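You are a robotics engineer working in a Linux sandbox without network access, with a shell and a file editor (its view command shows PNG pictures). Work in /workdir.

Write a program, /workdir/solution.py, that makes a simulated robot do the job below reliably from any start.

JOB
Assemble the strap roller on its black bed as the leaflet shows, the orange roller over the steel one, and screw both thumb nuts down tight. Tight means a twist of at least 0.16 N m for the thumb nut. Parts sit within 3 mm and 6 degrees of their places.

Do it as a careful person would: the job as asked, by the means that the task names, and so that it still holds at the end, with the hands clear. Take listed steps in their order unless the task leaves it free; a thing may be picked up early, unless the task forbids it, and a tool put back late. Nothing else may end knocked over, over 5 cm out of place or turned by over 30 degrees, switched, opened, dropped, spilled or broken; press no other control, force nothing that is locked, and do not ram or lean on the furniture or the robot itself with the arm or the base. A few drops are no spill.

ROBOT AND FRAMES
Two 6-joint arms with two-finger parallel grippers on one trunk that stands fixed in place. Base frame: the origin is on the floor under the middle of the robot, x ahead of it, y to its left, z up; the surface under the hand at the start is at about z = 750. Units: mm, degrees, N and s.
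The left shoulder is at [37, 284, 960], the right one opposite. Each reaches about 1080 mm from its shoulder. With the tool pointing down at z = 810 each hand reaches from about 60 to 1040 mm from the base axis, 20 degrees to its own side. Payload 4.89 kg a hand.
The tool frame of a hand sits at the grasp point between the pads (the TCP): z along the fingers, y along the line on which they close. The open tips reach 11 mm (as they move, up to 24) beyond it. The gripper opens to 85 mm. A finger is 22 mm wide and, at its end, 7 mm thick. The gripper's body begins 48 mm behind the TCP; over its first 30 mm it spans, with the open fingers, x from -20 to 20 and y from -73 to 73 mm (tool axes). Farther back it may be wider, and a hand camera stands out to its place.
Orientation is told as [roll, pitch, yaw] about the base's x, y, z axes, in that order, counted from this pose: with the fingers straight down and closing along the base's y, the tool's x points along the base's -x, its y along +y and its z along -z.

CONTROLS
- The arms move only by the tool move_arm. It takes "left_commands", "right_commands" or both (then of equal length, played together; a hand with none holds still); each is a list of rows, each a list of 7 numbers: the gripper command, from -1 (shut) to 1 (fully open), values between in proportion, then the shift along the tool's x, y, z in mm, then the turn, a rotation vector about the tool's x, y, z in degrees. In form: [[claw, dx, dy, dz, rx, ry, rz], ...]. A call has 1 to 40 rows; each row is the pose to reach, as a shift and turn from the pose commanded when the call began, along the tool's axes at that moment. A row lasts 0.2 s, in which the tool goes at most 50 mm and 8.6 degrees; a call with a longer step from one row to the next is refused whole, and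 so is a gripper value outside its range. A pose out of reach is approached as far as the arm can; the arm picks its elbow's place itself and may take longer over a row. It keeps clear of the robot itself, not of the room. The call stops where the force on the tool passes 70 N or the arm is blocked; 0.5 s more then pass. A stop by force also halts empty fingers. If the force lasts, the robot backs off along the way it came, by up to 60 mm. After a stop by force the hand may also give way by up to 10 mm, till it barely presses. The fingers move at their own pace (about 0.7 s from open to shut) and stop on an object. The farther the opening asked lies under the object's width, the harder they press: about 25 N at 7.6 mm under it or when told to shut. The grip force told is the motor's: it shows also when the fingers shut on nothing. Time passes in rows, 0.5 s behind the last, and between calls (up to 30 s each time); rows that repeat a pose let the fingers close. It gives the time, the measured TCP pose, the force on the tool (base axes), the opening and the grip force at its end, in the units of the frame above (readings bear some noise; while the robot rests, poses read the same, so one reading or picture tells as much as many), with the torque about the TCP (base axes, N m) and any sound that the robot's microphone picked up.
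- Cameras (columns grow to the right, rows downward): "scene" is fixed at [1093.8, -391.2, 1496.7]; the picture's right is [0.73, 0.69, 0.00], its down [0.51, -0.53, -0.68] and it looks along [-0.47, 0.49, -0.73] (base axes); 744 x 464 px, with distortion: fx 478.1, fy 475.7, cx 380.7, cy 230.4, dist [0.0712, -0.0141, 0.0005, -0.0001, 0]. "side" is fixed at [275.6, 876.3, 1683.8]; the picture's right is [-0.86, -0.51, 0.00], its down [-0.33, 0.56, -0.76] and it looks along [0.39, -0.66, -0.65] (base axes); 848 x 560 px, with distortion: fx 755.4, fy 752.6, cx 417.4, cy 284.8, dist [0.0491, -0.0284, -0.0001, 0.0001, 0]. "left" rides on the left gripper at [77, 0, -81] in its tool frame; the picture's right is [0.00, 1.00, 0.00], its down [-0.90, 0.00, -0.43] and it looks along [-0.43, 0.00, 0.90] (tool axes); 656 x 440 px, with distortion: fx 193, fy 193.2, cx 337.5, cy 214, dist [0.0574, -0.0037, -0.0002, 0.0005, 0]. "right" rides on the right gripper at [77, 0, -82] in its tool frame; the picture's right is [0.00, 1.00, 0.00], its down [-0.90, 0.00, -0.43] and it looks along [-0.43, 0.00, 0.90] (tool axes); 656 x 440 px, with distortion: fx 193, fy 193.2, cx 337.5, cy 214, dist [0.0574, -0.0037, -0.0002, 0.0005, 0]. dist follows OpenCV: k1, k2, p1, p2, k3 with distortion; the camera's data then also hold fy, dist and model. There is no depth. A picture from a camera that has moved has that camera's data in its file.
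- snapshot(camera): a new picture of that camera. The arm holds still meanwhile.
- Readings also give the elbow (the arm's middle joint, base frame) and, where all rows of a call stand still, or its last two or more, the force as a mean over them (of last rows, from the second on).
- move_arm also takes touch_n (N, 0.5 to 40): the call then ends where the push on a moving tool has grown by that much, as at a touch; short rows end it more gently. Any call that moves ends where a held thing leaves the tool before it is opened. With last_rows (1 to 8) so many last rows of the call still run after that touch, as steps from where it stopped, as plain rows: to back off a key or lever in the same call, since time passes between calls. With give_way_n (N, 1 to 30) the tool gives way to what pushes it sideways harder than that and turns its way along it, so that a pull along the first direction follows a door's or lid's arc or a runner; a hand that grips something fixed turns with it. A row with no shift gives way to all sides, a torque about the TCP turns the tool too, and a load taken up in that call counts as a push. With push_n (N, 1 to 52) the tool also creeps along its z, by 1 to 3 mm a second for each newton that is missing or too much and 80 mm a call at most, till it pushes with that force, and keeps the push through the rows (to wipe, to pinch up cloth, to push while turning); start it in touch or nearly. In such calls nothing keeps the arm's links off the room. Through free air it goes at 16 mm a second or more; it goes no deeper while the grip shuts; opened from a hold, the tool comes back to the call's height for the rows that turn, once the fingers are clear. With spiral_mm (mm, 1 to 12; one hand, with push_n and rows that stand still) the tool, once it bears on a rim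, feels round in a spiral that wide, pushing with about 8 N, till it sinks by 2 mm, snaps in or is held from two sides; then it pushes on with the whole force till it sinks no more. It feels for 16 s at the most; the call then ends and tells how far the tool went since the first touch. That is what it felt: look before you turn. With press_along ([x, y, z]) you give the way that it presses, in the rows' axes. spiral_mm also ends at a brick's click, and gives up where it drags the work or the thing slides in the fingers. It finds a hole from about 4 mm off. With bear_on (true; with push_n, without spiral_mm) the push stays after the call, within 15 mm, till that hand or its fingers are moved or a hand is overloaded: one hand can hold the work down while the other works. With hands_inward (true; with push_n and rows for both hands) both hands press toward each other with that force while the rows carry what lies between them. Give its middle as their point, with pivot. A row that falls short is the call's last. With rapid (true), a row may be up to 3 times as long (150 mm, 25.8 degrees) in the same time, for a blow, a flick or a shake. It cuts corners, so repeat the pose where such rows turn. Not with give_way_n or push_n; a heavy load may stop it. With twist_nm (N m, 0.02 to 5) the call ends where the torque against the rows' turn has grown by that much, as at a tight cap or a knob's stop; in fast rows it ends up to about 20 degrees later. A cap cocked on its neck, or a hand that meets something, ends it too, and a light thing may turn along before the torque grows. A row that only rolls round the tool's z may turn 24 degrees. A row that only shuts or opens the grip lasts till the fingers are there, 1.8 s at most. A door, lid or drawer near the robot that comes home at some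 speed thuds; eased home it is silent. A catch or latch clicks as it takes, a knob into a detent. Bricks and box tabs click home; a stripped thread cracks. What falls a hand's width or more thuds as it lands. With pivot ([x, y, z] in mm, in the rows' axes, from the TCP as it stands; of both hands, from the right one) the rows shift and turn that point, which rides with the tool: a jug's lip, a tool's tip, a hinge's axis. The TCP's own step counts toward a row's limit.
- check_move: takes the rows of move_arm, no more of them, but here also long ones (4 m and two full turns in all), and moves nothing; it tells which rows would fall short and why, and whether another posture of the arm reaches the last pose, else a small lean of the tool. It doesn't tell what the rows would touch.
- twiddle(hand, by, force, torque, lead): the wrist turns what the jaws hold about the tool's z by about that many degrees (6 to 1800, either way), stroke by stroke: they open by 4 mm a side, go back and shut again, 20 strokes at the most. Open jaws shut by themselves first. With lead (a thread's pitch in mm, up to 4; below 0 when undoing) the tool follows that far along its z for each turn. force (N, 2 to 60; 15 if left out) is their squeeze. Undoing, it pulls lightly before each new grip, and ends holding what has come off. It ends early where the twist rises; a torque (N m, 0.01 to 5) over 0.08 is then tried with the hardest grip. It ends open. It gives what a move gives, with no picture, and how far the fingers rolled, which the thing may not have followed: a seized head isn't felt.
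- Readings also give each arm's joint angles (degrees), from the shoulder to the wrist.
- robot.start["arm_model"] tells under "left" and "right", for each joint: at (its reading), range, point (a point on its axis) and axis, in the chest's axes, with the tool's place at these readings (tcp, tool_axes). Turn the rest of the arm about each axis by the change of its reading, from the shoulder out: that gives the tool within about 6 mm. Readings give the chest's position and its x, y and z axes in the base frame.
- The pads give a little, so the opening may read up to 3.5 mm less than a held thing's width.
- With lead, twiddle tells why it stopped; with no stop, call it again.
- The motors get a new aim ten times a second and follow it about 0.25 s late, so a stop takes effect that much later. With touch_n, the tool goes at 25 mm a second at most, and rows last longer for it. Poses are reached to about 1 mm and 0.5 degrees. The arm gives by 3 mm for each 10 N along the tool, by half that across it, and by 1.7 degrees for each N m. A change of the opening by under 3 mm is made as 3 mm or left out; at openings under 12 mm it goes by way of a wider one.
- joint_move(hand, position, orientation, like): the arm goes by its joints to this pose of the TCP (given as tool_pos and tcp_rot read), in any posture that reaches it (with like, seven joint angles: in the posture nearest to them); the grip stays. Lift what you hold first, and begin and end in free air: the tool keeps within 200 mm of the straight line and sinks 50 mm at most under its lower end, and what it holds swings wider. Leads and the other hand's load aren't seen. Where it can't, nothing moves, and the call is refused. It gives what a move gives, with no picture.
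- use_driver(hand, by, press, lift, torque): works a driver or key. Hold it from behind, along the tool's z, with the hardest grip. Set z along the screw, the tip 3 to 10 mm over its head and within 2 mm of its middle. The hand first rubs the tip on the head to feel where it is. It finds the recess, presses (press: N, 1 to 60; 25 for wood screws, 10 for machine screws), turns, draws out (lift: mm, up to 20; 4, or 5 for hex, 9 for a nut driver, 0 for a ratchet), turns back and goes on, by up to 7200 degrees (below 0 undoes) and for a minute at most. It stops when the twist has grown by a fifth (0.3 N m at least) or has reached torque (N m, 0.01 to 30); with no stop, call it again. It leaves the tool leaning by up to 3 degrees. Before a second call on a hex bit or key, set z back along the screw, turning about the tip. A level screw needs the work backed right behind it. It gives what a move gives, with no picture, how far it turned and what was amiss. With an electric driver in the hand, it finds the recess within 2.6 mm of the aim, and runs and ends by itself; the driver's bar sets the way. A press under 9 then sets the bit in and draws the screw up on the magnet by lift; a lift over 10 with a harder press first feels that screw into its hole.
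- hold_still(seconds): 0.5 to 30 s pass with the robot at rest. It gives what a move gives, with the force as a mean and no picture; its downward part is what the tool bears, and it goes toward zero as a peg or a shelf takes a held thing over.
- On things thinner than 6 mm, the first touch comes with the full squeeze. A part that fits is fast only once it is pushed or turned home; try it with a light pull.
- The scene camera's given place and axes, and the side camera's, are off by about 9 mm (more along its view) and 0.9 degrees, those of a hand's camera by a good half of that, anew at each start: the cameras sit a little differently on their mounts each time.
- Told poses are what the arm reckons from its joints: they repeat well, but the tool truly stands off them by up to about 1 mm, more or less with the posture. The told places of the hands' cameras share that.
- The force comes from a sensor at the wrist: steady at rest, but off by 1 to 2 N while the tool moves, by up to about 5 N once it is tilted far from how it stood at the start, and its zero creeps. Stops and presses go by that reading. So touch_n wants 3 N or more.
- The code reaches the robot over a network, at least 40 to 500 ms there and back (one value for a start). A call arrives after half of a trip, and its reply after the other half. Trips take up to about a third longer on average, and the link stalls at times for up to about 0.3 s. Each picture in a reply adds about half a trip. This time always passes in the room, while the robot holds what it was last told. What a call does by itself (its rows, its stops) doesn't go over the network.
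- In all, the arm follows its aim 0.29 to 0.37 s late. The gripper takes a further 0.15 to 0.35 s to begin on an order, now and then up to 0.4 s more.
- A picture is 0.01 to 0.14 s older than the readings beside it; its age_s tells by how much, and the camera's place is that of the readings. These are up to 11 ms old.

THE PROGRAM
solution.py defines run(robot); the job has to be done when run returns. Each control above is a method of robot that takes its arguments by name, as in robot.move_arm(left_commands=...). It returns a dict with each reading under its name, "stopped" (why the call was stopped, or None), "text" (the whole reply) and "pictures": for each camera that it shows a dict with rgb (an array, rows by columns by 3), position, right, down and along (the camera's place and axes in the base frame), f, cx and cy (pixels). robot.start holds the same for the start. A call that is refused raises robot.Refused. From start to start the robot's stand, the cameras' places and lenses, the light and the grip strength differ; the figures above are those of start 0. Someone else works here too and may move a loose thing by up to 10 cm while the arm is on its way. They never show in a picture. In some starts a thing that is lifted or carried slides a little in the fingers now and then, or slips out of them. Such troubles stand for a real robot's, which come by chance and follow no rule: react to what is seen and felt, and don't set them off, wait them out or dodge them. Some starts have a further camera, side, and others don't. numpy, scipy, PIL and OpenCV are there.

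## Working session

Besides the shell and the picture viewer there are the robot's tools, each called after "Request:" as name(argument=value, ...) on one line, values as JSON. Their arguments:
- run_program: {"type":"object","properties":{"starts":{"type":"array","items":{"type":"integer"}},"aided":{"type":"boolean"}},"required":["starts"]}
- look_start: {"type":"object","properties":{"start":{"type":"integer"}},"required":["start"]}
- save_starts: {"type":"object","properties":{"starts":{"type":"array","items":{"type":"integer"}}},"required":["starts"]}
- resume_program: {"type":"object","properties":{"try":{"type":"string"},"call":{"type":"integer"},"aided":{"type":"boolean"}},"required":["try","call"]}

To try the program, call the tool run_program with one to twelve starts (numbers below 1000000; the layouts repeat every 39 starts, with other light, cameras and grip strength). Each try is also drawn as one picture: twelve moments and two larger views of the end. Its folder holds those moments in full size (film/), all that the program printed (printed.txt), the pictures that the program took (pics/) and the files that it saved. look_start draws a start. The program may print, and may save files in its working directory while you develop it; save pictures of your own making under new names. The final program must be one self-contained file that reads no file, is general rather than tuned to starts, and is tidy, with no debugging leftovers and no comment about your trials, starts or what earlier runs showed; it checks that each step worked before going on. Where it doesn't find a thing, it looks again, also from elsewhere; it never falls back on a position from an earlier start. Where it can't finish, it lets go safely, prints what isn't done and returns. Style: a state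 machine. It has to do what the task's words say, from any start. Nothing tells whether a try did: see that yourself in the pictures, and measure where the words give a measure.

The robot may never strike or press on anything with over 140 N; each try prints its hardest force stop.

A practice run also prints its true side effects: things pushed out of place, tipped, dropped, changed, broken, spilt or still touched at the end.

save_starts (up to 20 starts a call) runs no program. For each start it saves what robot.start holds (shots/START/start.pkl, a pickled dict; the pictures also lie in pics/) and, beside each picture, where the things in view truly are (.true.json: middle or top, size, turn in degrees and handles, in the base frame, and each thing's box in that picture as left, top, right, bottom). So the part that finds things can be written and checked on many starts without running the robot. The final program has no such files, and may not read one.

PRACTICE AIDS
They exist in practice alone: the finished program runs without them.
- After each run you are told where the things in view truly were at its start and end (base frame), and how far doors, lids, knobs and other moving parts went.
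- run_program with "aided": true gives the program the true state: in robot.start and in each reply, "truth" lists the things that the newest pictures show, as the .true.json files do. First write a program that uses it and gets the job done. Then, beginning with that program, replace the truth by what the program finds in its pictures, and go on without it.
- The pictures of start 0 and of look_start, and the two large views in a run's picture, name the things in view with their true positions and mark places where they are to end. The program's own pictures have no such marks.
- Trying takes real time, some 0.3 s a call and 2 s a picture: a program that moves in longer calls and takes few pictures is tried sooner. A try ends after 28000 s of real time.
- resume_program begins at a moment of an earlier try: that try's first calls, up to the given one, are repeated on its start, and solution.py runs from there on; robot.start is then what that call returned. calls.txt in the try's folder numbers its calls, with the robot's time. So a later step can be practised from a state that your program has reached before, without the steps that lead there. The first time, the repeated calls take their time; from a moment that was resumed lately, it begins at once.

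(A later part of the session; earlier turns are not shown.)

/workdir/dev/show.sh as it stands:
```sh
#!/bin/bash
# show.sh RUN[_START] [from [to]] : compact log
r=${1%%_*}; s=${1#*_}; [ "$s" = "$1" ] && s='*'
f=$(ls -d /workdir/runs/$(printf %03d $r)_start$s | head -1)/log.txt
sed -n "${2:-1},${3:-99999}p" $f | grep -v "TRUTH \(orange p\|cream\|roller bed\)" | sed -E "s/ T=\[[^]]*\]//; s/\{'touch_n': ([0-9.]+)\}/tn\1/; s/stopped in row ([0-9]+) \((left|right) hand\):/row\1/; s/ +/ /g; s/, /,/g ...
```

```bash
cd /workdir && for s in 11 12 13 14 15 16 17 19; do echo "=== $s"; grep -n "TROUBLE\|Not done\|Done\.\|INJECT\|Traceback\|left the tool\|== drag\|seat=False\|PLAN none\|== set_down\|== feel" runs/020_start$s/log.txt | grep -v "part has left" | cut -c1-150 | head -40; done
```

```text
=== 11
83:  INJECT drop cheek [843.46 257.61 929.9   -0.15   0.16  -0.78]
168:  INJECT drop cheek [854.64  23.65 830.55  -0.02   0.04 -89.58]
258:  INJECT drop steel [855.64 -16.86 856.1   -0.13 -13.5   -0.58]
343:  INJECT drop rubber [808.25 -60.62 825.57  -0.06  -0.2    0.24]
403:== feel [orange roller] #232 t=532.6
434:  INJECT drop pad [773.41 305.31 791.74   0.13   0.12 177.85]
496:  TROUBLE Trouble('the part is not in its seat')
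546:  INJECT drop pad [822.41 112.61 873.96  -0.22  -0.04  -0.33]
611:  PLAN left thumb nut right w29.0 cost 7.7 lean 0 0 seat=False target [759.9    7.15 781.77  -0.12   0.04  89.95] 0.5s
625:  INJECT drop nut [ 867.03 -176.01  786.74    0.04    0.11  102.9 ]
653:  PLAN left thumb nut right w29.0 cost 7.7 lean 0 0 seat=False target [759.9    7.15 781.77  -0.12   0.04  89.95] 0.2s
760:  PLAN right thumb nut right w29.0 cost 7.8 lean 0 0 seat=False target [759.9    7.15 781.77  -0.12   0.04  89.95] 0.3s
808:  INJECT drop nut [760.61   7.66 792.38   0.28  -0.31  80.34]
988:  INJECT drop guide [780.   155.04 832.99   0.03  -0.26  -0.06]
1019:Done.
=== 12
81:  INJECT drop cheek [855.05 255.05 831.02  -0.08  -0.02  -0.46]
168:  INJECT drop cheek [ 848.56  -19.11  851.14   -0.17    0.79 -111.22]
230:== feel [right cheek] #135 t=304.3
269:  INJECT drop steel [848.52 -37.67 900.21 -25.04  -0.51 178.21]
364:  INJECT drop rubber [821.29 104.85 887.23  -0.24  -0.02  -0.01]
406:  INJECT drop pad [779.37 236.6  826.73  -0.06   0.03 178.77]
485:  INJECT drop pad [810.86  12.81 927.58  -0.4    0.09   0.39]
514:  PLAN right pressure pad right w28.0 cost 42.4 lean 15 15 seat=False target [ 760.15  -19.43  780.35 -110.39   29.61  110.39] 7.6s
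548:  PLAN right pressure pad left w11.0 cost 22.9 lean 45 45 seat=False target [760.26 244.57 787.39   0.01   0.    59.98] 9.3s
636:  INJECT drop bridge [ 786.67  -41.95  897.34 -179.89    0.23    0.03]
666:  PLAN none bridge bar
667:== drag [bridge bar] #379 t=847.4
691:  PLAN none bridge bar
692:== drag [bridge bar] #398 t=900.3
719:  PLAN none bridge bar
720:== drag [bridge bar] #419 t=961.4
743:  PLAN none bridge bar
744:== drag [bridge bar] #437 t=1009.4
772:  PLAN none bridge bar
773:== drag [bridge bar] #458 t=1070.7
798:  PLAN none bridge bar
799:== drag [bridge bar] #477 t=1130.8
826:  PLAN none bridge bar
827:== drag [bridge bar] #498 t=1192.5
854:  PLAN none bridge bar
855:== drag [bridge bar] #519 t=1253.9
880:  PLAN none bridge bar
881:== drag [bridge bar] #538 t=1312.6
890:Not done: bridge bar, left thumb nut, right thumb nut, strap guide
=== 13
83:  INJECT drop cheek [867.44  21.36 923.     0.01  -0.01   0.13]
208:  INJECT drop steel [ 891.48  -98.22  944.62   22.84   -0.08 -178.34]
296:  INJECT drop rubber [ 872.01    4.95  924.13    9.07    0.01 -179.34]
360:  TROUBLE Trouble('the part is not in its seat')
399:  INJECT drop pad [ 824.94 -114.39  812.29    0.03   -0.08 -178.47]
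478:  INJECT drop bridge [ 808.56 -220.46  811.76 -179.96    0.03   -0.21]
544:  PLAN left thumb nut right w29.0 cost 9.6 lean 8 8 seat=False target [809.68 144.94 781.62  -0.03  -0.04 119.99] 0.5s
558:  INJECT drop nut [ 917.33 -325.55  792.07   -0.02    0.01  102.71]
586:  PLAN left thumb nut right w29.0 cost 9.6 lean 8 8 seat=False target [809.68 144.94 781.62  -0.03  -0.04 119.99] 0.2s
810:  INJECT drop guide [ 831.16 -155.49  838.98    1.04    1.73  -38.25]
877:Done.
=== 14
321:  INJECT drop bridge [ 780.18 -112.68  854.06    0.3   179.96    0.14]
351:  PLAN none bridge bar
352:== drag [bridge bar] #187 t=409.1
417:  PLAN left thumb nut right w29.0 cost 7.7 lean 0 0 seat=False target [759.83 -80.75 782.4    0.01   0.01 -90.01] 0.4s
433:  INJECT drop nut [ 842.84 -222.3   822.51    0.02    0.04  -79.5 ]
461:  PLAN left thumb nut right w29.0 cost 19.9 lean 22 45 seat=False target [ 759.83  -80.75  782.4     0.02   -0.   -150.01] 3.8s
545:== feel [left thumb nut] #303 t=675.5
611:  INJECT drop nut [ 866.97 -336.21  797.04    0.      0.01   74.84]
759:  INJECT drop guide [779.05 -33.24 957.72   0.58   1.31 -21.03]
826:Done.
=== 15
126:  INJECT drop cheek [ 796.03  -15.23  851.92   -0.05    0.04 -119.51]
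225:  INJECT drop steel [771.49 104.81 892.31  -0.05  -0.05  -0.28]
268:  INJECT drop rubber [ 757.48 -122.15  826.09   -0.29   -0.03   -0.14]
361:  INJECT drop pad [ 771.21  148.41  890.06    0.19    0.33 -179.95]
404:  INJECT drop pad [728.94  -9.42 847.14   0.03  -0.03  -0.42]
433:  PLAN right pressure pad right w14.0 cost 26.1 lean 45 45 seat=False target [710.36 -19.13 788.26   0.02   0.06 119.97] 8.2s
459:  PLAN right pressure pad right w14.0 cost 26.0 lean 45 45 seat=False target [710.36 -19.13 788.26   0.02   0.06 119.97] 6.8s
545:    #319 t=710.3 move l n=7  p=[729.0, -66.9, 842.5] r=[0.6, 0.1, -90.3] F=[-0.2, 0.2, 0.1] T=[0.01, -0.04, -0.01] o=0.0 stopped in row 6 (left ha
573:  PLAN none bridge bar
574:== drag [bridge bar] #337 t=753.9
613:    #366 t=841.3 move l n=21  p=[735.4, -64.7, 913.7] r=[0.0, 7.5, -93.0] F=[0.0, -0.1, 0.3] T=[0.04, -0.01, -0.03] o=0.0 stopped in row 11 (left 
640:  PLAN none bridge bar
641:== drag [bridge bar] #384 t=881.6
668:  PLAN none bridge bar
669:== drag [bridge bar] #405 t=942.8
735:  PLAN left thumb nut right w29.0 cost 7.7 lean 0 0 seat=False target [710.36 -31.13 782.75   0.05  -0.03 -90.03] 0.4s
758:  INJECT drop nut [709.46 -30.71 787.09  -0.09  -0.01 -89.76]
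874:  INJECT drop nut [808.06 -53.83 821.63   0.04   0.15 104.37]
1022:  INJECT drop guide [730.03  22.89 910.89  -1.25   1.45  19.07]
1052:  PLAN strap guide right w52.0 cost 23.3 lean 30 60 seat=False target [ 710.26 -247.13  797.56    0.      0.07  149.97] 6.0s
1135:Done.
=== 16
152:  INJECT drop cheek [798.15 274.4  852.02  -0.06  -0.    -0.29]
212:== feel [left cheek] #153 t=358.1
248:  INJECT drop cheek [ 791.83   38.54  853.22   -0.19   -0.06 -129.22]
337:  INJECT drop steel [ 791.78   48.61  946.31   22.81    0.41 -177.49]
438:  INJECT drop rubber [772.45 154.44 912.3   -0.08  -0.01  -0.53]
480:  INJECT drop pad [737.31 263.99 883.53   1.36  -1.83 -48.92]
509:  PLAN left pressure pad left w14.0 cost 25.3 lean 45 45 seat=False target [757.73 294.82 788.44   0.01   0.08 -90.01] 5.5s
528:  PLAN none left pressure pad
529:== set_down [left pressure pad] #328 t=781.0
576:  TROUBLE Trouble('the part has swung in the fingers')
594:  TROUBLE Trouble('the part has swung in the fingers')
610:  TROUBLE Trouble('the part has swung in the fingers')
627:  TROUBLE Trouble('the part has swung in the fingers')
644:  TROUBLE Trouble('the part has swung in the fingers')
660:  TROUBLE Trouble('the part has swung in the fingers')
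677:  TROUBLE Trouble('the part has swung in the fingers')
694:  TROUBLE Trouble('the part has swung in the fingers')
721:  TROUBLE Trouble('the part is not in its seat')
791:  TROUBLE Trouble('the part is not in its seat')
799:Not done: left pressure pad, right pressure pad, bridge bar, left thumb nut, right thumb nut, strap guide
=== 17
100:== feel [left cheek] #62 t=143.8
136:  INJECT drop cheek [905.34  46.9  969.48   1.01  -0.33 179.69]
188:  PLAN right cheek left w34 cost 9.1 lean 7 2 seat=False target [881.75 245.05 811.65   0.01   0.05 150.02] 0.7s
313:  INJECT drop rubber [ 857.79 -122.81  826.4     0.62    0.18 -179.46]
376:== feel [orange roller] #206 t=492.0
415:  INJECT drop pad [873.89 147.23 891.05  -0.21  -0.2  179.3 ]
458:  INJECT drop pad [835.11  -6.41 821.53   0.03  -0.01   0.62]
500:    #279 t=651.7 move l n=5 {'touch_n': 15.0} p=[834.7, -6.9, 838.9] r=[0.0, 2.7, -89.9] F=[0.1, -1.2, -0.2] T=[0.18, 0.02, -0.03] o=0.0 stopped i
578:  INJECT drop bridge [ 804.17 -140.94  813.62    0.22  179.97    0.2 ]
607:  PLAN none bridge bar
608:== drag [bridge bar] #343 t=803.3
668:  PLAN left thumb nut right w29.0 cost 7.7 lean 0 0 seat=False target [809.85 -30.98 782.98   0.03   0.03  90.02] 0.4s
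685:  INJECT drop nut [856.7  -90.34 823.17  -0.2   -0.12  93.7 ]
713:  PLAN left thumb nut right w29.0 cost 8.6 lean 8 7 seat=False target [809.85 -30.98 782.98   0.03   0.03  90.02] 0.2s
820:  PLAN right thumb nut right w29.0 cost 11.4 lean 0 0 seat=False target [809.85 -30.98 782.98   0.03   0.03  90.02] 0.2s
836:  INJECT drop nut [ 905.65 -252.72  799.6     0.05   -0.02   97.25]
864:  PLAN right thumb nut right w29.0 cost 11.4 lean 0 0 seat=False target [809.85 -30.98 782.98   0.03   0.03  90.02] 0.2s
1017:  INJECT drop guide [ 829.19 -201.29  838.51   -1.09    2.6    72.94]
1083:Done.
=== 19
215:  INJECT drop rubber [810.14 -37.68 832.08  -0.38  -0.05  -0.02]
295:    #161 t=373.5 move l n=26  p=[791.9, 250.7, 936.6] r=[-0.6, 0.4, 22.0] F=[0.1, -0.4, -0.4] T=[0.05, 0.01, -0.01] o=0.0 stopped in row 14 (left 
373:  TROUBLE Trouble('the part is not in its seat')
397:  PLAN left pressure pad left w14.0 cost 24.4 lean 45 45 seat=False target [808.58 295.03 788.81  -0.02   0.04  90.01] 6.1s
421:  PLAN left pressure pad left w14.0 cost 24.6 lean 45 45 seat=False target [808.58 295.03 788.81  -0.02   0.04  90.01] 5.2s
445:  PLAN left pressure pad left w14.0 cost 23.3 lean 28 60 seat=False target [760.58 295.03 788.85   0.02   0.04 -29.99] 5.3s
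540:  INJECT drop pad [821.98 112.14 884.61  -0.2   -0.02  -0.17]
580:  INJECT drop bridge [755.73 -89.83 809.14 179.86  -0.07   0.13]
608:  PLAN none bridge bar
609:== drag [bridge bar] #347 t=780.2
672:  PLAN left thumb nut right w29.0 cost 7.7 lean 0 0 seat=False target [760.61  19.03 783.29   0.04   0.02 -89.99] 0.4s
688:  INJECT drop nut [798.7  -20.92 823.92  -0.15  -0.28 -86.99]
716:  PLAN left thumb nut left w29.0 cost 15.2 lean 16 38 seat=False target [760.58 295.03 783.35   0.04   0.02 -89.99] 8.6s
826:  PLAN right thumb nut right w29.0 cost 7.8 lean 0 0 seat=False target [760.61  19.03 783.29   0.04   0.02 -89.99] 0.3s
984:  INJECT drop guide [ 779.94 -167.11  823.85   -0.65    2.62   76.26]
1052:Done.
```

```bash
cd /workdir && dev/show.sh 20_12 636 722 | grep -v "pic \|TRUTH \(slot\|brass\|steel\|rubber\|thumb\|strap\)"; echo; dev/show.sh 20_14 321 385 | grep -v "pic "
```

```text
 INJECT drop bridge [ 786.67 -41.95 897.34 -179.89 0.23 0.03]
 #360 t=805.2 move l n=2 p=[786.7,-42.0,912.8] r=[-0.1,-0.1,-90.2] F=[0.2,-0.4,0.0] o=31.2 
 TEXT spin: [100.0,-240.0] | heard: thud
 #361 t=806.4 move l n=2 p=[786.7,-42.0,912.8] r=[-0.1,-0.1,-90.2] F=[0.2,-0.5,-0.1] o=31.2 
 TROUBLE Trouble('the part has left the fingers')
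bridge bar: the part has left the fingers
== recover [bridge bar] #361 t=806.4
 #362 t=807.6 move l n=2 p=[786.7,-42.0,912.8] r=[-0.1,-0.1,-90.2] F=[0.1,-0.4,0.2] o=31.2 
 #363 t=809.6 move l n=6 p=[786.7,-42.2,967.6] r=[0.0,-0.1,-90.2] F=[0.2,-1.1,-0.2] o=31.2 
== choose [bridge bar] #363 t=809.6
== search [bridge bar] #363 t=809.6
 #364 t=813.6 move l n=16 p=[429.1,379.9,1098.8] r=[-0.2,0.1,0.1] F=[-0.1,-0.5,0.4] o=31.2 
 #365 t=817.5 move r n=15 p=[782.3,-40.5,940.0] r=[-0.1,-0.1,-44.9] F=[0.9,-0.1,1.4] o=85.3 
 TRUTH bridge bar (775.0,-44.0,798.0) -86.0 90
 #368 t=822.8 move r n=15 p=[784.5,-45.4,940.6] r=[0.3,0.0,45.0] F=[0.7,0.0,1.3] o=85.3 
 best bridge of 6 ev=0.44 [746.82 64.64 787.62 0.02 0. -0.07] 
 best bridge of 4 ev=0.30 [821.24 105.01 895.24 0.18 -5.03 0.57] 
 best bridge of 10 ev=0.63 [856.11 -35.16 841.51 1.23 56.99 2.58] 
 #371 t=834.7 move r n=10 p=[856.4,-28.8,925.0] r=[0.1,-10.0,99.9] F=[0.9,-0.1,1.8] o=85.3 
 #374 t=840.4 move r n=17 p=[843.4,-38.5,925.4] r=[1.7,-23.5,-1.2] F=[-0.9,-0.9,0.0] o=85.3 
 #377 t=846.2 move r n=17 p=[850.1,-44.6,925.7] r=[3.0,-7.4,-100.7] F=[0.2,-0.9,1.3] o=85.3 
 best bridge of 4 ev=0.31 [882.2 -24.61 785.24 -11.34 89.48 11.33] 
 best bridge of 4 ev=0.21 [820.61 105.21 896.83 1.26 -4.02 -0.04] 
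 best bridge of 10 ev=0.45 [893.01 -46.51 811.73 158.74 0.32 -84.29] 
== choose [bridge bar] #379 t=847.4
 PLAN none bridge bar
== drag [bridge bar] #379 t=847.4
 #380 t=858.8 move r n=17 p=[893.7,-50.6,870.7] r=[10.1,0.1,-0.2] F=[0.8,-0.7,1.9] o=0.0 
 #381 t=862.5 move r n=13 tn5.0 p=[892.3,-51.1,841.4] r=[10.1,0.1,-0.3] F=[0.5,-0.2,2.2] o=0.0 row13 TOUCH
 #382 t=865.7 move r n=12 {'push_n': 7.0,'press_along': [-0.0,-0.17,0.98]} p=[863.3,-68.7,827.3] r=[10.1,0.1,-0.3] F=[1.0,-0.6,1.6] o=0.0 
 #383 t=867.5 move r n=5 p=[862.9,-68.2,877.9] r=[10.1,0.1,-0.3] F=[1.3,-0.5,1.3] o=0.0 
== choose [bridge bar] #383 t=867.5
== search [bridge bar] #383 t=867.5
 #384 t=870.4 move r n=10 p=[845.9,-43.2,941.4] r=[0.0,0.0,-45.0] F=[0.7,0.0,1.3] o=84.8 
 #387 t=875.7 move r n=15 p=[847.1,-50.4,941.0] r=[0.3,0.1,45.0] F=[0.5,0.0,1.7] o=84.8 
 best bridge of 6 ev=0.73 [774.47 -45.05 785.42 -4.31 89.93 4.32] 
 best bridge of 4 ev=0.39 [822.37 103.68 902.56 -3.07 -1.23 -0.63] 
 best bridge of 10 ev=0.74 [774.5 -45.07 786.37 -3.78 90.14 4.72] 
 #390 t=887.6 move r n=11 p=[775.0,-47.6,888.0] r=[-0.1,-10.0,100.4] F=[0.6,0.3,2.3] o=84.8 
 #393 t=893.3 move r n=17 p=[754.0,-45.6,886.1] r=[-0.2,-19.9,0.3] F=[-0.1,-1.2,0.6] o=84.8 
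 #396 t=899.1 move r n=17 p=[774.2,-42.4,887.5] r=[-0.1,-10.1,-99.8] F=[0.1,0.0,2.0] o=84.8 
 best bridge of 2 ev=0.59 [774.38 -45.38 785.57 -4.15 89.94 4.19] 
 best bridge of 4 ev=0.35 [821.59 104.61 894.87 1.15 -0.81 0.62] 
 best bridge of 8 ev=0.73 [775.29 -45.11 798.18 4.88 90.76 11.86] 
== choose [bridge bar] #398 t=900.3
 PLAN none bridge bar
== drag [bridge bar] #398 t=900.3
 #399 t=911.6 move r n=17 p=[430.3,-380.3,1101.0] r=[0.2,0.0,0.1] F=[1.0,-0.3,2.6] o=84.8 
 #400 t=915.8 move l n=17 p=[773.8,-45.3,857.4] r=[0.0,0.3,0.0] F=[-0.2,-0.4,0.1] o=0.0 
 #401 t=919.0 move l n=12 tn5.0 p=[775.5,-45.0,835.2] r=[0.2,-0.4,0.0] F=[-0.1,-0.9,-0.2] o=0.0 row12 TOUCH
 #402 t=922.2 move l n=12 {'push_n': 7.0,'press_along': [-0.0,-0.0,1.0]} p=[775.7,-78.7,828.8] r=[0.3,-0.4,0.0] F=[-0.7,1.5,6.3] o=0.0 
 #403 t=924.0 move l n=5 p=[775.4,-79.6,876.3] r=[0.1,-0.4,0.0] F=[-0.3,-0.3,-0.9] o=0.0 
== choose [bridge bar] #403 t=924.0
== search [bridge bar] #403 t=924.0
 #404 t=928.4 move l n=18 p=[432.1,380.0,1101.6] r=[0.0,-0.1,0.0] F=[-0.1,-0.9,-0.5] o=0.0 
 #405 t=932.0 move r n=14 p=[771.3,-41.9,941.3] r=[-0.2,0.0,-45.0] F=[0.2,-1.2,2.0] o=84.8 
 TRUTH bridge bar (776.0,-46.0,798.0) -85.0 90
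 #408 t=937.3 move r n=15 p=[773.1,-48.9,941.7] r=[0.2,0.0,45.1] F=[0.7,-0.5,1.8] o=84.8 
 best bridge of 6 ev=0.51 [ 739.94 -164.25 785.29 0.01 89.81 0. ] 
 best bridge of 4 ev=0.27 [818.64 104.25 906.06 0.16 8.23 1.18] 
 best bridge of 10 ev=0.60 [ 849.59 -38.51 849.94 1.65 -133.93 -0.66] 
 #411 t=948.8 move r n=10 p=[848.7,-31.9,934.8] r=[0.2,-10.1,100.3] F=[0.5,-0.2,1.7] o=84.8 
 #414 t=954.5 move r n=17 p=[841.2,-38.9,934.8] r=[0.2,-20.2,-0.1] F=[-0.7,-1.4,0.8] o=84.8 
 #417 t=960.2 move r n=17 p=[843.1,-47.7,934.0] r=[3.1,-7.6,-100.5] F=[0.1,-0.2,1.7] o=84.8 
 best bridge of 5 ev=0.36 [872.76 -18.91 785.61 -2.71 89.97 2.83] 
 best bridge of 4 ev=0.22 [821.4 104.76 903.26 0.34 -3.85 0. ] 
 best bridge of 10 ev=0.47 [ 891.29 -71.2 814.24 -84.79 0.88 -157.52] 
== choose [bridge bar] #419 t=961.4
 PLAN none bridge bar
== drag [bridge bar] #419 t=961.4
 #420 t=973.0 move r n=17 p=[891.2,-70.9,874.6] r=[-0.1,0.2,0.0] F=[0.3,-0.4,2.7] o=0.0 
 #421 t=976.4 move r n=13 tn5.0 p=[891.1,-71.3,843.5] r=[-0.1,0.1,0.0] F=[0.8,-0.1,2.2] o=0.0 

 INJECT drop bridge [ 780.18 -112.68 854.06 0.3 179.96 0.14]
 #168 t=366.6 move l n=2 p=[780.3,-110.5,868.8] r=[0.0,-7.6,-90.4] F=[0.1,0.1,-0.7] o=31.2 
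 #169 t=367.8 move l n=2 p=[780.3,-110.5,868.8] r=[0.0,-7.6,-90.4] F=[0.1,0.4,-0.7] o=31.2 
 TROUBLE Trouble('the part has left the fingers')
bridge bar: the part has left the fingers
== recover [bridge bar] #169 t=367.8
 #170 t=369.0 move l n=2 p=[780.3,-110.5,868.8] r=[0.0,-7.6,-90.4] F=[0.2,0.1,-0.7] o=31.2 
 #171 t=371.0 move l n=6 p=[779.9,-103.1,923.8] r=[0.0,-7.6,-90.4] F=[0.2,0.1,-0.8] o=31.2 
== choose [bridge bar] #171 t=371.0
== search [bridge bar] #171 t=371.0
 #172 t=375.2 move l n=17 p=[430.7,380.8,1099.4] r=[-0.2,0.0,-0.1] F=[-0.2,-0.5,-0.1] o=31.2 
 #173 t=378.8 move r n=14 p=[775.9,-108.1,936.6] r=[0.0,-0.1,-45.0] F=[1.0,-0.4,0.3] o=85.1 
 TRUTH brass pressure pad (823.0,14.0,876.0) -90.0 1
 TRUTH bridge bar (776.0,-112.0,785.0) -82.0 6
 #176 t=384.0 move r n=15 p=[775.2,-116.7,936.6] r=[0.2,-0.1,45.1] F=[1.1,-0.8,0.3] o=85.1 
 best bridge of 6 ev=0.48 [745.92 -59.29 787.99 0.02 -0.01 -0.17] 
 best bridge of 4 ev=0.29 [823.27 54.68 902.69 1. -2.84 1.07] 
 best bridge of 10 ev=0.59 [ 874.44 -117.02 818. -164.51 -7.88 66. ] 
 #179 t=396.8 move r n=11 p=[872.7,-112.1,896.9] r=[0.3,-10.0,99.9] F=[0.4,-0.2,0.8] o=85.1 
 #182 t=402.4 move r n=17 p=[865.7,-117.0,896.9] r=[0.0,-19.8,0.2] F=[0.4,0.6,-1.2] o=85.1 
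 #185 t=408.0 move r n=17 p=[868.3,-124.8,897.3] r=[3.5,-7.9,-100.6] F=[0.7,-1.0,0.5] o=85.1 
 best bridge of 6 ev=0.33 [ 889.97 -109.71 785.01 -0.37 90. 0.37] 
 best bridge of 4 ev=0.27 [819.65 53.72 923.9 -2.39 0.27 -1.28] 
 best bridge of 10 ev=0.47 [ 895.49 -153.84 807.07 1.91 57.98 2.73] 
== choose [bridge bar] #187 t=409.1
 PLAN none bridge bar
== drag [bridge bar] #187 t=409.1
 #188 t=425.6 move r n=40 p=[895.2,-153.8,867.7] r=[0.0,-0.1,90.1] F=[1.3,0.1,0.9] o=0.0 
 #189 t=428.2 move r n=13 tn5.0 p=[895.2,-153.6,848.5] r=[0.0,-0.1,90.1] F=[-0.5,-0.6,1.3] o=0.0 row10 TOUCH
 #190 t=431.5 move r n=12 {'push_n': 7.0,'press_along': [-0.0,-0.0,1.0]} p=[860.4,-154.1,820.5] r=[0.0,-0.1,90.1] F=[1.6,0.1,0.5] o=0.0 
 #191 t=433.3 move r n=5 p=[860.2,-153.9,870.6] r=[0.0,-0.1,90.1] F=[0.2,-0.5,0.2] o=0.0 
== choose [bridge bar] #191 t=433.3
== search [bridge bar] #191 t=433.3
 #192 t=439.1 move r n=25 p=[845.4,-148.6,936.9] r=[0.0,-0.2,-45.4] F=[0.7,0.0,0.3] o=85.1 
 #195 t=444.3 move r n=15 p=[844.4,-157.5,936.5] r=[-0.2,-0.1,44.8] F=[1.8,-0.2,0.2] o=85.1 
 best bridge of 6 ev=0.71 [ 776.23 -111.35 779.92 -0.03 0.01 7.78] 
 best bridge of 4 none
 best bridge of 10 ev=0.78 [ 776.22 -111.47 784.09 -2.32 -6.31 -172.04] 
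 #198 t=455.8 move r n=11 p=[777.7,-124.5,898.8] r=[0.3,-9.9,99.7] F=[0.5,0.1,0.6] o=85.1 
 #201 t=461.4 move r n=17 p=[742.6,-110.3,894.7] r=[-0.1,-20.1,-0.2] F=[0.7,0.6,-0.9] o=85.1 
 #204 t=467.0 move r n=17 p=[779.2,-98.3,898.8] r=[-0.1,-10.1,-100.0] F=[1.3,-1.0,0.0] o=85.1 
 best bridge of 6 ev=0.62 [ 776.34 -111.78 780.63 0.12 0.02 7.56] 
 best bridge of 4 ev=0.31 [823.14 54.5 896.54 0.43 -0.58 -0.84] 
 best bridge of 1 ev=0.76 [ 776.13 -111.77 785.67 -7.07 -6.28 -172.11] 
== choose [bridge bar] #206 t=468.2
 PLAN bridge bar left w24.0 cost 1.8 lean 6 0 seat=True target [ 822.13 54.73 895.97 -179.98 0.15 0.04] 0.2s
== approach [bridge bar] #206 t=468.2
 #207 t=479.5 move r n=17 p=[429.5,-378.2,1100.5] r=[-0.3,0.0,-0.3] F=[0.8,-0.1,0.9] o=85.1 
 #208 t=483.9 move l n=18 p=[780.6,-106.4,860.7] r=[-5.3,-4.0,-82.5] F=[0.3,0.2,0.3] o=39.9 
 best bridge of 1 ev=0.66 [ 776.49 -111.79 785.63 -7.07 -6.26 -172.07] d=[ 0.36 -0.02 -0.04 0.02 0. 0.04]
 best bridge of 1 ev=0.66 [ 776.49 -111.79 785.62 -7.07 -6.26 -172.07] d=[ 0. 0. -0. 0. 0. 0.]
 #211 t=486.4 move l n=1 p=[782.4,-106.6,860.6] r=[-5.0,-3.7,-82.0] F=[0.0,-0.3,-0.4] o=39.9 
== make_room [bridge bar] #211 t=486.4
== grasp [bridge bar] #211 t=486.4
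```

```bash
cd /workdir && dev/show.sh 20_16 476 612; dev/show.sh 20_16 700 799 | grep -v "move l n=.. p"
```

```text
 #297 t=703.8 move l n=2 p=[723.2,305.2,813.5] r=[-0.2,3.0,90.7] F=[-0.5,0.8,-0.4] o=14.0 
 #298 t=705.7 move l n=5 tn15.0 p=[723.3,305.4,838.7] r=[-0.1,3.0,90.7] F=[0.5,1.0,-1.6] o=14.0 
== carry [left pressure pad] #298 t=705.7
 #299 t=708.9 move l n=11 p=[736.7,264.2,908.2] r=[-1.3,1.0,40.8] F=[0.2,0.9,-1.5] o=14.0 
 INJECT drop pad [737.31 263.99 883.53 1.36 -1.83 -48.92]
 #300 t=710.5 move l n=2 p=[736.7,264.1,908.1] r=[-1.3,1.0,40.7] F=[0.1,0.9,-1.0] o=20.8 
 TEXT spin: [210.0,-130.0] | heard: thud
 #301 t=711.8 move l n=2 p=[736.7,264.1,908.1] r=[-1.3,1.0,40.7] F=[0.0,1.0,-1.1] o=20.8 
 TROUBLE Trouble('the part has left the fingers')
left pressure pad: the part has left the fingers
== recover [left pressure pad] #301 t=711.8
 #302 t=713.1 move l n=2 p=[736.7,264.1,908.1] r=[-1.3,1.0,40.7] F=[0.0,0.8,-1.2] o=20.8 
 #303 t=715.2 move l n=6 p=[736.5,265.1,963.5] r=[-1.3,1.0,40.7] F=[-0.2,0.6,-0.8] o=21.2 
== choose [left pressure pad] #303 t=715.2
== search [left pressure pad] #303 t=715.2
 #304 t=719.4 move l n=16 p=[729.7,260.6,945.3] r=[0.2,0.2,-45.1] F=[-0.2,0.7,-0.6] o=85.2 
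 #306 pic 70 left [729.7,260.7,945.2] [-0.2,0.8,-0.8]
 TRUTH brass pressure pad (750.0,279.0,779.0) -112.0 90
 #307 t=725.1 move l n=17 p=[735.3,251.4,964.4] r=[0.1,-0.1,44.8] F=[-0.3,0.4,-0.6] o=85.2 
 #309 pic 71 left [735.3,251.3,964.5] [-0.2,0.3,-0.6]
 best pad of 6 ev=0.71 [750.06 278.23 779.95 39.3 102.83 102.87] 
 best pad of 4 ev=0.17 [775.18 197.81 875.77 -0.33 3.9 -2.34] 
 best pad of 4 ev=0.72 [750.28 278.45 779.95 89.33 -34.06 -29.72] 
 #310 t=733.1 move l n=12 p=[757.6,277.0,885.0] r=[0.1,-10.1,99.9] F=[-0.4,1.2,-0.8] o=85.2 
 #312 pic 72 left [757.5,276.9,885.0] [-0.5,1.2,-0.6]
 #313 t=740.4 move l n=25 p=[717.6,271.1,898.9] r=[0.0,-20.0,0.1] F=[0.3,0.4,-0.6] o=85.2 
 #315 pic 73 left [717.6,271.0,899.0] [0.2,0.3,-0.4]
 #316 t=746.2 move l n=17 p=[743.5,281.5,885.1] r=[0.3,-9.9,-100.1] F=[-0.3,0.3,-0.7] o=85.2 
 #318 pic 74 left [743.5,281.3,885.2] [-0.4,0.5,-0.9]
 best pad of 6 ev=0.67 [750.26 278.04 780.26 39.19 102.93 102.96] 
 best pad of 4 ev=0.11 [772.34 197.34 879.08 -2.67 -0.09 -1.73] 
 best pad of 2 ev=0.68 [750.16 277.96 780.53 84.19 -32.15 -32.49] 
== choose [left pressure pad] #318 t=747.3
 PLAN left pressure pad left w14.0 cost 25.3 lean 45 45 seat=False target [757.73 294.82 788.44 0.01 0.08 -90.01] 5.5s
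== approach [left pressure pad] #318 t=747.3
 #319 t=765.1 move l n=25 p=[784.9,316.4,839.1] r=[-0.2,45.0,47.9] F=[-1.3,-0.5,-0.1] o=29.6 
 #321 pic 75 left [784.9,316.4,839.1] [-1.2,-0.5,-0.1]
 best pad of 1 ev=0.74 [750.36 277.71 780.26 39.2 102.92 102.95] d=[ 0.1 -0.33 -0. 0. 0. -0.01]
 #322 t=767.9 move l n=1 p=[784.9,316.4,839.1] r=[-0.2,45.0,47.9] F=[-1.2,-0.5,-0.1] o=29.6 
== make_room [left pressure pad] #322 t=767.9
== grasp [left pressure pad] #322 t=767.9
 #323 t=771.5 move l n=14 tn5.0 p=[759.1,287.5,800.1] r=[-0.2,45.0,47.9] F=[-1.3,-0.5,-0.1] o=29.6 
 #324 t=773.2 move l n=2 p=[759.0,287.3,800.3] r=[-0.2,45.0,47.9] F=[-1.1,-0.7,0.1] o=14.0 
 #325 t=775.1 move l n=5 tn15.0 p=[758.8,287.3,824.7] r=[-0.2,45.0,47.9] F=[-1.0,-0.4,-1.6] o=14.0 
== carry [left pressure pad] #325 t=775.1
 #326 t=779.8 move l n=19 p=[778.8,294.1,818.1] r=[0.0,-45.0,0.0] F=[0.2,1.3,-1.6] o=14.0 
== align [left pressure pad] #326 t=779.8
 #328 pic 76 left [778.8,294.4,818.0] [0.2,1.2,-1.6]
 TRUTH brass pressure pad (799.0,295.0,805.0) -180.0 0
 best pad of 1 none
 best pad of 3 ev=0.73 [ -4.57 0.07 23.22 89.11 -89.55 -53.94] d=[ 0.47 0.07 -0.08 0.03 17.12 -0.08]
== replan [left pressure pad] #328 t=781.0
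 PLAN none left pressure pad
== set_down [left pressure pad] #328 t=781.0
 #329 t=783.9 move l n=7 p=[689.9,294.9,827.4] r=[-0.1,-44.9,0.0] F=[-0.3,1.0,-1.9] o=14.0 
 #330 t=787.4 move l n=14 tn5.0 p=[690.3,294.8,801.0] r=[0.0,-45.2,0.0] F=[0.1,0.8,-0.3] o=14.0 row14 TOUCH
== release [left pressure pad] #330 t=787.4
 #331 t=789.1 move l n=2 p=[690.3,294.8,801.0] r=[0.0,-45.2,0.0] F=[0.2,0.7,-0.7] o=24.1 
 #332 t=791.2 move l n=6 p=[651.5,294.7,840.0] r=[0.0,-45.2,0.0] F=[0.1,0.7,-1.6] o=24.1 
== check [left pressure pad] #332 t=791.2
 #334 pic 77 left [651.5,294.7,839.9] [0.1,0.7,-1.6]
 TRUTH brass pressure pad (710.0,295.0,788.0) -180.0 0
 best pad of 1 ev=0.77 [710.78 295.33 787.79 -13.48 12.98 -88.72] d=[ 0.79 0.46 -0.09 0.01 -0. 0.42]
== choose [left pressure pad] #334 t=792.4
 PLAN left pressure pad left w14.0 cost 2.3 lean 14 3 seat=True target [772.94 197.59 876.62 0.03 -0.03 179.65] 0.3s
== approach [left pressure pad] #334 t=792.4
 #335 t=796.0 move l n=11 p=[729.8,295.3,865.1] r=[-0.2,13.7,0.4] F=[-0.1,0.9,-0.1] o=30.0 
 #337 pic 78 left [730.1,295.6,865.1] [-0.6,0.5,0.0]
 best pad of 1 ev=0.47 [708.65 294.9 787.8 -14.05 11.89 -81.41] d=[-2.13 -0.43 0.01 0. -0. 7.37]
 best pad of 1 ev=0.47 [707.32 294.82 787.81 -13.9 12.19 -83.41] d=[-1.33 -0.08 0. -0. -0. -2.02]
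 #338 t=798.8 move l n=2 p=[728.3,298.0,865.1] r=[-0.1,13.7,7.9] F=[0.0,0.3,-0.6] o=30.0 
== make_room [left pressure pad] #338 t=798.8
== grasp [left pressure pad] #338 t=798.8
 #339 t=802.5 move l n=14 tn5.0 p=[715.3,295.6,811.2] r=[-0.1,13.7,7.9] F=[0.3,0.6,-0.1] o=30.0 
 #340 t=804.2 move l n=2 p=[715.5,295.9,811.2] r=[-0.1,13.7,7.9] F=[0.4,0.6,0.1] o=14.0 
 #341 t=806.1 move l n=5 tn15.0 p=[714.9,295.6,836.5] r=[-0.1,13.7,7.9] F=[-0.9,0.3,-1.0] o=14.0 
== carry [left pressure pad] #341 t=806.1
 #342 t=811.0 move l n=20 p=[773.6,236.4,967.8] r=[0.0,-3.1,89.6] F=[0.2,0.9,-1.2] o=14.0 
== align [left pressure pad] #342 t=811.0
 #344 pic 79 left [773.6,236.4,967.9] [-0.1,0.6,-1.3]
 TRUTH brass pressure pad (773.0,240.0,945.0) -89.0 17
 best pad of 1 ev=0.34 [ 1.15 0. 22.73 126.95 126.83 1.19] d=[-0.03 0. -1.64 0.01 -4.11 -0.04]
 best pad of 3 ev=0.81 [ -5.81 0. 33.26 104.46 104.34 37.7 ] d=[ -6.99 0. 8.89 -0.02 -42.78 -0.1 ]
== replan [left pressure pad] #344 t=812.2
 PLAN left pressure pad left w14 cost 3.9 lean 3 40 seat=True target [772.94 197.59 876.62 0.02 0.02 -0.35] 0.0s
== carry [left pressure pad] #344 t=812.2
 #345 t=821.6 move l n=40 p=[772.7,145.8,932.8] r=[8.1,36.9,-77.2] F=[0.1,2.0,-1.4] o=14.0 
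 #346 t=822.8 move l n=2 p=[772.0,140.2,933.5] r=[0.3,39.8,-90.1] F=[0.2,1.8,-0.9] o=14.0 
== align [left pressure pad] #346 t=822.8
 #348 pic 80 left [772.2,140.4,933.3] [0.1,2.0,-1.0]
 TRUTH brass pressure pad (773.0,155.0,914.0) 91.0 26
 best pad of 1 ev=0.86 [ -5.7 0. 33.38 104.66 104.28 37.58] d=[ 0.11 -0. 0.12 0.02 0.12 -0.13]
 best pad of 3 ev=0.71 [ -9.79 -0.08 38.55 103.52 103.2 38.95] d=[-3.98 -0.09 5.29 0.02 -1.6 -0.1 ]
 best bed of 1 ev=0.71 [760.02 153.27 774.69 0.01 0. -0.43] d=[-0.32 -1.06 0.08 -0.02 -0.02 -0.07]
 #349 t=826.8 move l n=7 p=[772.5,179.5,921.5] r=[0.2,39.7,-90.7] F=[0.7,1.7,-0.9] o=14.0 
 #350 t=827.9 move l n=1 p=[772.6,179.6,921.4] r=[0.2,39.7,-90.7] F=[0.5,1.8,-0.9] o=14.0 
 #351 t=829.1 move l n=2 p=[772.1,180.6,920.7] r=[0.0,39.3,-90.8] F=[0.2,1.1,-1.2] o=14.0 
 settled err [-0.27 0.39 -0.38 -0.18 0.03 -0.07]
== lower [left pressure pad] #351 t=829.1
 #352 t=832.2 move l n=11 tn5.0 p=[772.4,180.7,902.6] r=[0.0,39.3,-90.8] F=[0.1,1.4,-1.3] o=14.0 
 TROUBLE Trouble('the part has swung in the fingers')
left pressure pad: the part has swung in the fingers
== recover [left pressure pad] #352 t=832.2
 #353 t=834.1 move l n=5 tn15.0 p=[772.2,181.0,927.4] r=[0.0,39.3,-90.8] F=[-0.5,2.1,-1.5] o=14.0 
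== carry [left pressure pad] #353 t=834.1
 #354 t=837.2 move l n=11 p=[772.0,140.0,933.5] r=[0.0,39.3,-90.8] F=[0.1,1.9,-1.2] o=14.0 
== align [left pressure pad] #354 t=837.2
 #356 pic 81 left [771.9,140.0,933.5] [-0.1,1.7,-1.1]
 TRUTH brass pressure pad (772.0,154.0,914.0) 90.0 26
 best pad of 1 ev=0.85 [ -5.65 0. 33.34 104.79 104.21 37.52] d=[ 0.05 -0. -0.04 0.02 0.06 -0.11]
 best pad of 3 ev=0.85 [ -8.58 -0. 37.27 104.5 103.86 37.91] d=[-2.88 -0.01 3.89 0.03 -0.44 -0.14]
 best bed of 1 ev=0.73 [760.33 153.01 774.63 0.01 0.01 -0.22] d=[ 0.36 -0.1 -0.06 0. 0. 0.29]
 #357 t=841.2 move l n=7 p=[772.6,179.5,921.7] r=[0.0,39.3,-90.8] F=[0.1,2.2,-1.0] o=14.0 
 #358 t=842.3 move l n=1 p=[772.7,179.6,921.7] r=[0.0,39.3,-90.8] F=[0.0,2.0,-1.0] o=14.0 
 #359 t=843.5 move l n=2 p=[772.4,180.7,920.2] r=[0.0,39.3,-90.3] F=[-0.4,2.2,-1.3] o=14.0 
 settled err [-0.2 0.3 -0.78 -0.12 -0.03 0.23]
== lower [left pressure pad] #359 t=843.5
 #360 t=846.7 move l n=11 tn5.0 p=[772.6,180.7,902.5] r=[0.0,39.3,-90.3] F=[-0.3,0.6,-0.7] o=14.0 
 TROUBLE Trouble('the part has swung in the fingers')
left pressure pad: the part has swung in the fingers
== recover [left pressure pad] #360 t=846.7
 #361 t=848.6 move l n=5 tn15.0 p=[772.7,181.1,927.4] r=[0.0,39.3,-90.3] F=[0.3,1.8,-1.9] o=14.0 
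== carry [left pressure pad] #361 t=848.6
 #362 t=851.7 move l n=11 p=[772.0,139.5,933.3] r=[0.0,39.3,-90.3] F=[-0.1,1.8,-1.9] o=14.0 
== align [left pressure pad] #362 t=851.7
 #364 pic 82 left [772.1,139.7,933.3] [-0.2,1.8,-1.7]
 best pad of 1 ev=0.82 [ -5.6 0. 33.27 104.88 104.19 37.46] d=[ 0.05 -0. -0.07 0.01 0.05 -0.06]
 best pad of 3 ev=0.83 [ -9.69 -0.12 38.18 103.4 102.64 39.31] d=[-4.04 -0.12 4.84 0.02 -2.29 -0.1 ]
 best bed of 1 ev=0.73 [760.23 153.06 774.56 0.01 0.01 -0.36] d=[-0.11 0.12 -0.07 -0. -0. -0.14]
 #365 t=855.6 move l n=7 p=[772.9,180.3,921.0] r=[0.0,39.3,-90.8] F=[-0.3,2.2,-1.8] o=14.0 
 #366 t=856.7 move l n=1 p=[772.9,180.2,921.0] r=[0.0,39.3,-90.8] F=[-0.1,2.1,-1.9] o=14.0 
 settled err [ 0.32 -0.34 0.17 -0.06 -0.06 -0.03]
== lower [left pressure pad] #366 t=856.7
 #367 t=859.8 move l n=11 tn5.0 p=[772.7,180.5,902.3] r=[-0.1,39.3,-90.9] F=[-1.2,1.4,-0.9] o=14.0 
 TROUBLE Trouble('the part has swung in the fingers')
left pressure pad: the part has swung in the fingers
== recover [left pressure pad] #367 t=859.8
== align [left pressure pad] #406 t=933.2
 #408 pic 88 left [772.3,140.8,932.2] [0.3,1.2,-1.9]
 TRUTH brass pressure pad (773.0,154.0,912.0) 89.0 26
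 best pad of 1 ev=0.85 [ -5.32 0. 32.91 105.02 104.13 37.38] d=[ 0.05 -0. -0.05 -0. 0.01 0. ]
 best pad of 3 ev=0.85 [ -8.3 -0.02 36.55 104. 103.05 38.68] d=[-2.94 -0.02 3.59 0.01 -1.63 -0.03]
 best bed of 1 ev=0.71 [760.23 153.24 774.58 0. 0.01 -0.08] d=[-0.21 0.33 0. -0. 0. -0.02]
 #409 t=937.1 move l n=7 p=[772.9,180.1,919.9] r=[-0.1,39.3,-90.9] F=[0.7,1.7,-1.3] o=14.0 
 #410 t=938.2 move l n=1 p=[772.9,180.3,920.2] r=[-0.1,39.3,-90.9] F=[0.8,1.7,-1.3] o=14.0 
 #411 t=939.5 move l n=2 p=[772.7,181.3,920.2] r=[-0.1,39.3,-90.3] F=[0.6,1.5,-1.2] o=14.0 
 settled err [ 0.12 0.38 -0.22 0.02 -0.03 0.28]
== lower [left pressure pad] #411 t=939.5
 #412 t=942.5 move l n=11 tn5.0 p=[772.7,181.4,903.3] r=[0.0,39.4,-90.3] F=[0.5,1.3,2.3] o=14.0 
 height -2.09 off [ 0.12 0.53 -2.09 0.12 -0.1 0.21]
== release [left pressure pad] #412 t=942.5
 #413 t=944.2 move l n=2 p=[772.7,181.3,901.5] r=[0.0,39.4,-90.3] F=[0.0,1.5,-1.0] o=24.1 
 #414 t=946.3 move l n=6 p=[772.7,146.1,944.0] r=[0.0,39.4,-90.3] F=[-0.7,1.6,-1.3] o=24.1 
== check [left pressure pad] #414 t=946.3
 #416 pic 89 left [772.8,146.0,944.2] [-0.7,1.5,-1.4]
 TRUTH brass pressure pad (773.0,192.0,875.0) 89.0 43
 best bed of 1 ev=0.74 [760.24 153.06 774.54 0. 0.01 -0.28] d=[ 0.01 -0.16 -0.05 -0. 0. -0.22]
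 best pad of 1 ev=0.42 [773.22 199.44 875.12 -0.66 0.41 0.21] d=[ 0.43 1.26 0.62 -0.78 0.5 0.05]
 TROUBLE Trouble('the part is not in its seat')
left pressure pad: the part is not in its seat
== recover [left pressure pad] #416 t=947.5
 #417 t=949.2 move l n=2 p=[772.8,146.0,944.2] r=[0.0,39.4,-90.3] F=[-0.9,1.4,-1.5] o=24.1 
 #418 t=951.3 move l n=6 p=[771.7,111.2,986.8] r=[0.0,39.4,-90.3] F=[0.1,1.8,-1.2] o=24.1 
== choose [left pressure pad] #418 t=951.3
== search [left pressure pad] #418 t=951.3
 #421 pic 90 left [761.3,199.2,963.9] [0.2,0.6,-0.5]
 #424 pic 91 left [765.2,193.6,944.8] [0.4,0.2,-0.7]
 best pad of 6 ev=0.11 [680.04 73.87 764.68 -0.08 0.01 89.89] 
 best pad of 4 ev=0.19 [772.31 194.41 880.09 -0.05 -1.14 0.09] 
 best pad of 5 ev=0.62 [ 773.65 190.93 875.52 -142.34 -0.16 -4.15] 
 #427 pic 92 left [779.3,198.9,962.7] [-0.4,0.6,-0.6]
 #430 pic 93 left [765.9,183.2,962.9] [0.3,1.1,-1.3]
 #433 pic 94 left [765.6,184.5,962.8] [0.3,-0.1,-0.7]
 best pad of 0 none
 best pad of 4 ev=0.21 [773.84 197.46 883.38 5.85 1.82 -3.16] 
 best pad of 2 ev=0.61 [773.22 191.35 875.86 3.05 168.04 61.4 ] 
== choose [left pressure pad] #433 t=979.9
 PLAN left pressure pad left w14.0 cost 5.8 lean 18 23 seat=True target [772.85 197.44 876.54 0.01 -0. 179.72] 0.7s
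== approach [left pressure pad] #433 t=979.9
 #436 pic 95 left [772.3,163.5,952.8] [0.5,1.1,-0.4]
 best pad of 1 ev=0.77 [772.68 190.82 875.87 3.07 168.03 61.4 ] d=[-0.54 -0.53 0.01 0. -0. -0.02]
 #437 t=995.4 move l n=1 p=[771.2,163.0,953.0] r=[-0.5,-17.9,87.7] F=[0.5,1.3,-0.7] o=30.0 
== make_room [left pressure pad] #437 t=995.4
== grasp [left pressure pad] #437 t=995.4
 #438 t=999.1 move l n=14 tn5.0 p=[772.2,180.0,901.1] r=[-0.5,-17.9,87.7] F=[0.7,1.0,-0.7] o=30.0 
 #439 t=1001.0 move l n=2 p=[772.3,179.9,901.2] r=[-0.5,-17.9,87.7] F=[0.4,0.5,-0.1] o=14.0 
 #440 t=1002.9 move l n=5 tn15.0 p=[772.2,180.0,926.2] r=[-0.5,-17.9,87.7] F=[0.6,0.9,-1.6] o=14.0 
== carry [left pressure pad] #440 t=1002.9
== align [left pressure pad] #441 t=1010.8
 #443 pic 96 left [773.1,148.7,928.9] [-0.1,1.1,-1.5]
 TRUTH brass pressure pad (773.0,157.0,902.0) -91.0 3
 best pad of 1 ev=0.49 [ -3.26 0.25 27.47 -114.93 114.49 -23.67] d=[-0.64 0.25 0.01 -0.1 -0.81 0.34]
 best pad of 3 ev=0.76 [ -9.32 -0.01 28.3 -103.36 103.09 -39.18] d=[ -6.7 -0.01 0.84 -0.01 -19.17 0.32]
== replan [left pressure pad] #443 t=1012.0
 PLAN left pressure pad left w14 cost 5.7 lean 23 41 seat=True target [772.85 197.44 876.54 0.01 -0. 179.72] 0.0s
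== carry [left pressure pad] #443 t=1012.0
 #444 t=1014.3 move l n=5 p=[772.6,144.7,931.1] r=[-0.2,41.4,-90.3] F=[0.5,1.1,-1.5] o=14.0 
== align [left pressure pad] #444 t=1014.3
 #446 pic 97 left [772.7,144.8,931.2] [0.6,1.2,-1.6]
 TRUTH brass pressure pad (773.0,162.0,908.0) -91.0 17
 best pad of 1 ev=0.84 [ -9.45 -0.01 28.49 -103.45 103.01 -39.15] d=[-0.13 -0. 0.19 -0.02 0.02 0.09]
 best pad of 3 ev=0.84 [ -12.75 -0.02 34.25 -106.9 106.32 -34.92] d=[-3.44 -0.01 5.95 -0.04 5.29 0.15]
 best bed of 1 ev=0.74 [760.21 152.75 774.57 0. 0.01 -0.41] d=[-0.02 -0.31 0.04 0. -0. -0.14]
 #447 t=1018.2 move l n=7 p=[772.6,184.8,918.8] r=[-0.2,41.4,-90.3] F=[0.3,0.9,-1.0] o=14.0 
 #448 t=1019.3 move l n=1 p=[772.6,184.7,918.8] r=[-0.2,41.4,-90.2] F=[0.4,1.1,-0.9] o=14.0 
 #449 t=1020.6 move l n=2 p=[773.5,185.4,919.0] r=[-0.2,41.4,-90.7] F=[0.2,1.3,-1.7] o=14.0 
 settled err [ 0.66 0.01 -0.19 -0.01 0.09 -0.32]
== lower [left pressure pad] #449 t=1020.6
 #450 t=1023.0 move l n=11 tn5.0 p=[773.4,185.1,910.1] r=[-0.2,41.4,-90.8] F=[0.7,0.8,0.1] o=14.0 row9 TOUCH
 height 5.91 off [ 0.61 -0.3 5.91 -0.01 0.09 -0.42]
== lower [left pressure pad] #450 t=1023.0
 #451 t=1024.4 move l n=6 tn5.0 p=[773.5,184.9,910.0] r=[-0.2,41.4,-90.8] F=[0.6,0.5,0.5] o=14.0 row4 TOUCH
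 height 5.81 off [ 0.71 -0.5 5.81 -0.01 0.09 -0.42]
== release [left pressure pad] #451 t=1024.4
 #452 t=1026.1 move l n=2 p=[773.4,185.1,910.1] r=[-0.2,41.4,-90.8] F=[0.5,1.5,-0.5] o=24.1 
 #453 t=1028.2 move l n=6 p=[772.9,148.9,951.2] r=[-0.2,41.4,-90.7] F=[0.2,1.8,-1.7] o=24.1 
== check [left pressure pad] #453 t=1028.2
 #455 pic 98 left [772.9,148.9,951.0] [0.1,1.8,-1.6]
 TRUTH brass pressure pad (772.0,191.0,875.0) -91.0 76
 best bed of 1 ev=0.68 [760.28 152.98 774.57 0.01 0.01 -0.45] d=[ 0.09 0.23 -0. 0. -0. 0.07]
 best pad of 1 ev=0.50 [773.37 194.51 881.8 0.25 -1.7 178.97] d=[-0.18 -2.14 -0.58 1.09 0.05 -0.09]
 TROUBLE Trouble('the part is not in its seat')
left pressure pad: the part is not in its seat
== recover [left pressure pad] #455 t=1029.4
 #456 t=1031.0 move l n=2 p=[772.9,148.9,951.0] r=[-0.2,41.4,-90.8] F=[0.1,1.7,-1.7] o=24.1 
 #457 t=1033.2 move l n=6 p=[772.3,113.2,992.5] r=[-0.2,41.4,-90.8] F=[1.0,1.5,-1.2] o=24.1 
== choose [left pressure pad] #457 t=1033.2
== finish [left pressure pad] #457 t=1033.2
Not done: left pressure pad,right pressure pad,bridge bar,left thumb nut,right thumb nut,strap guide
```

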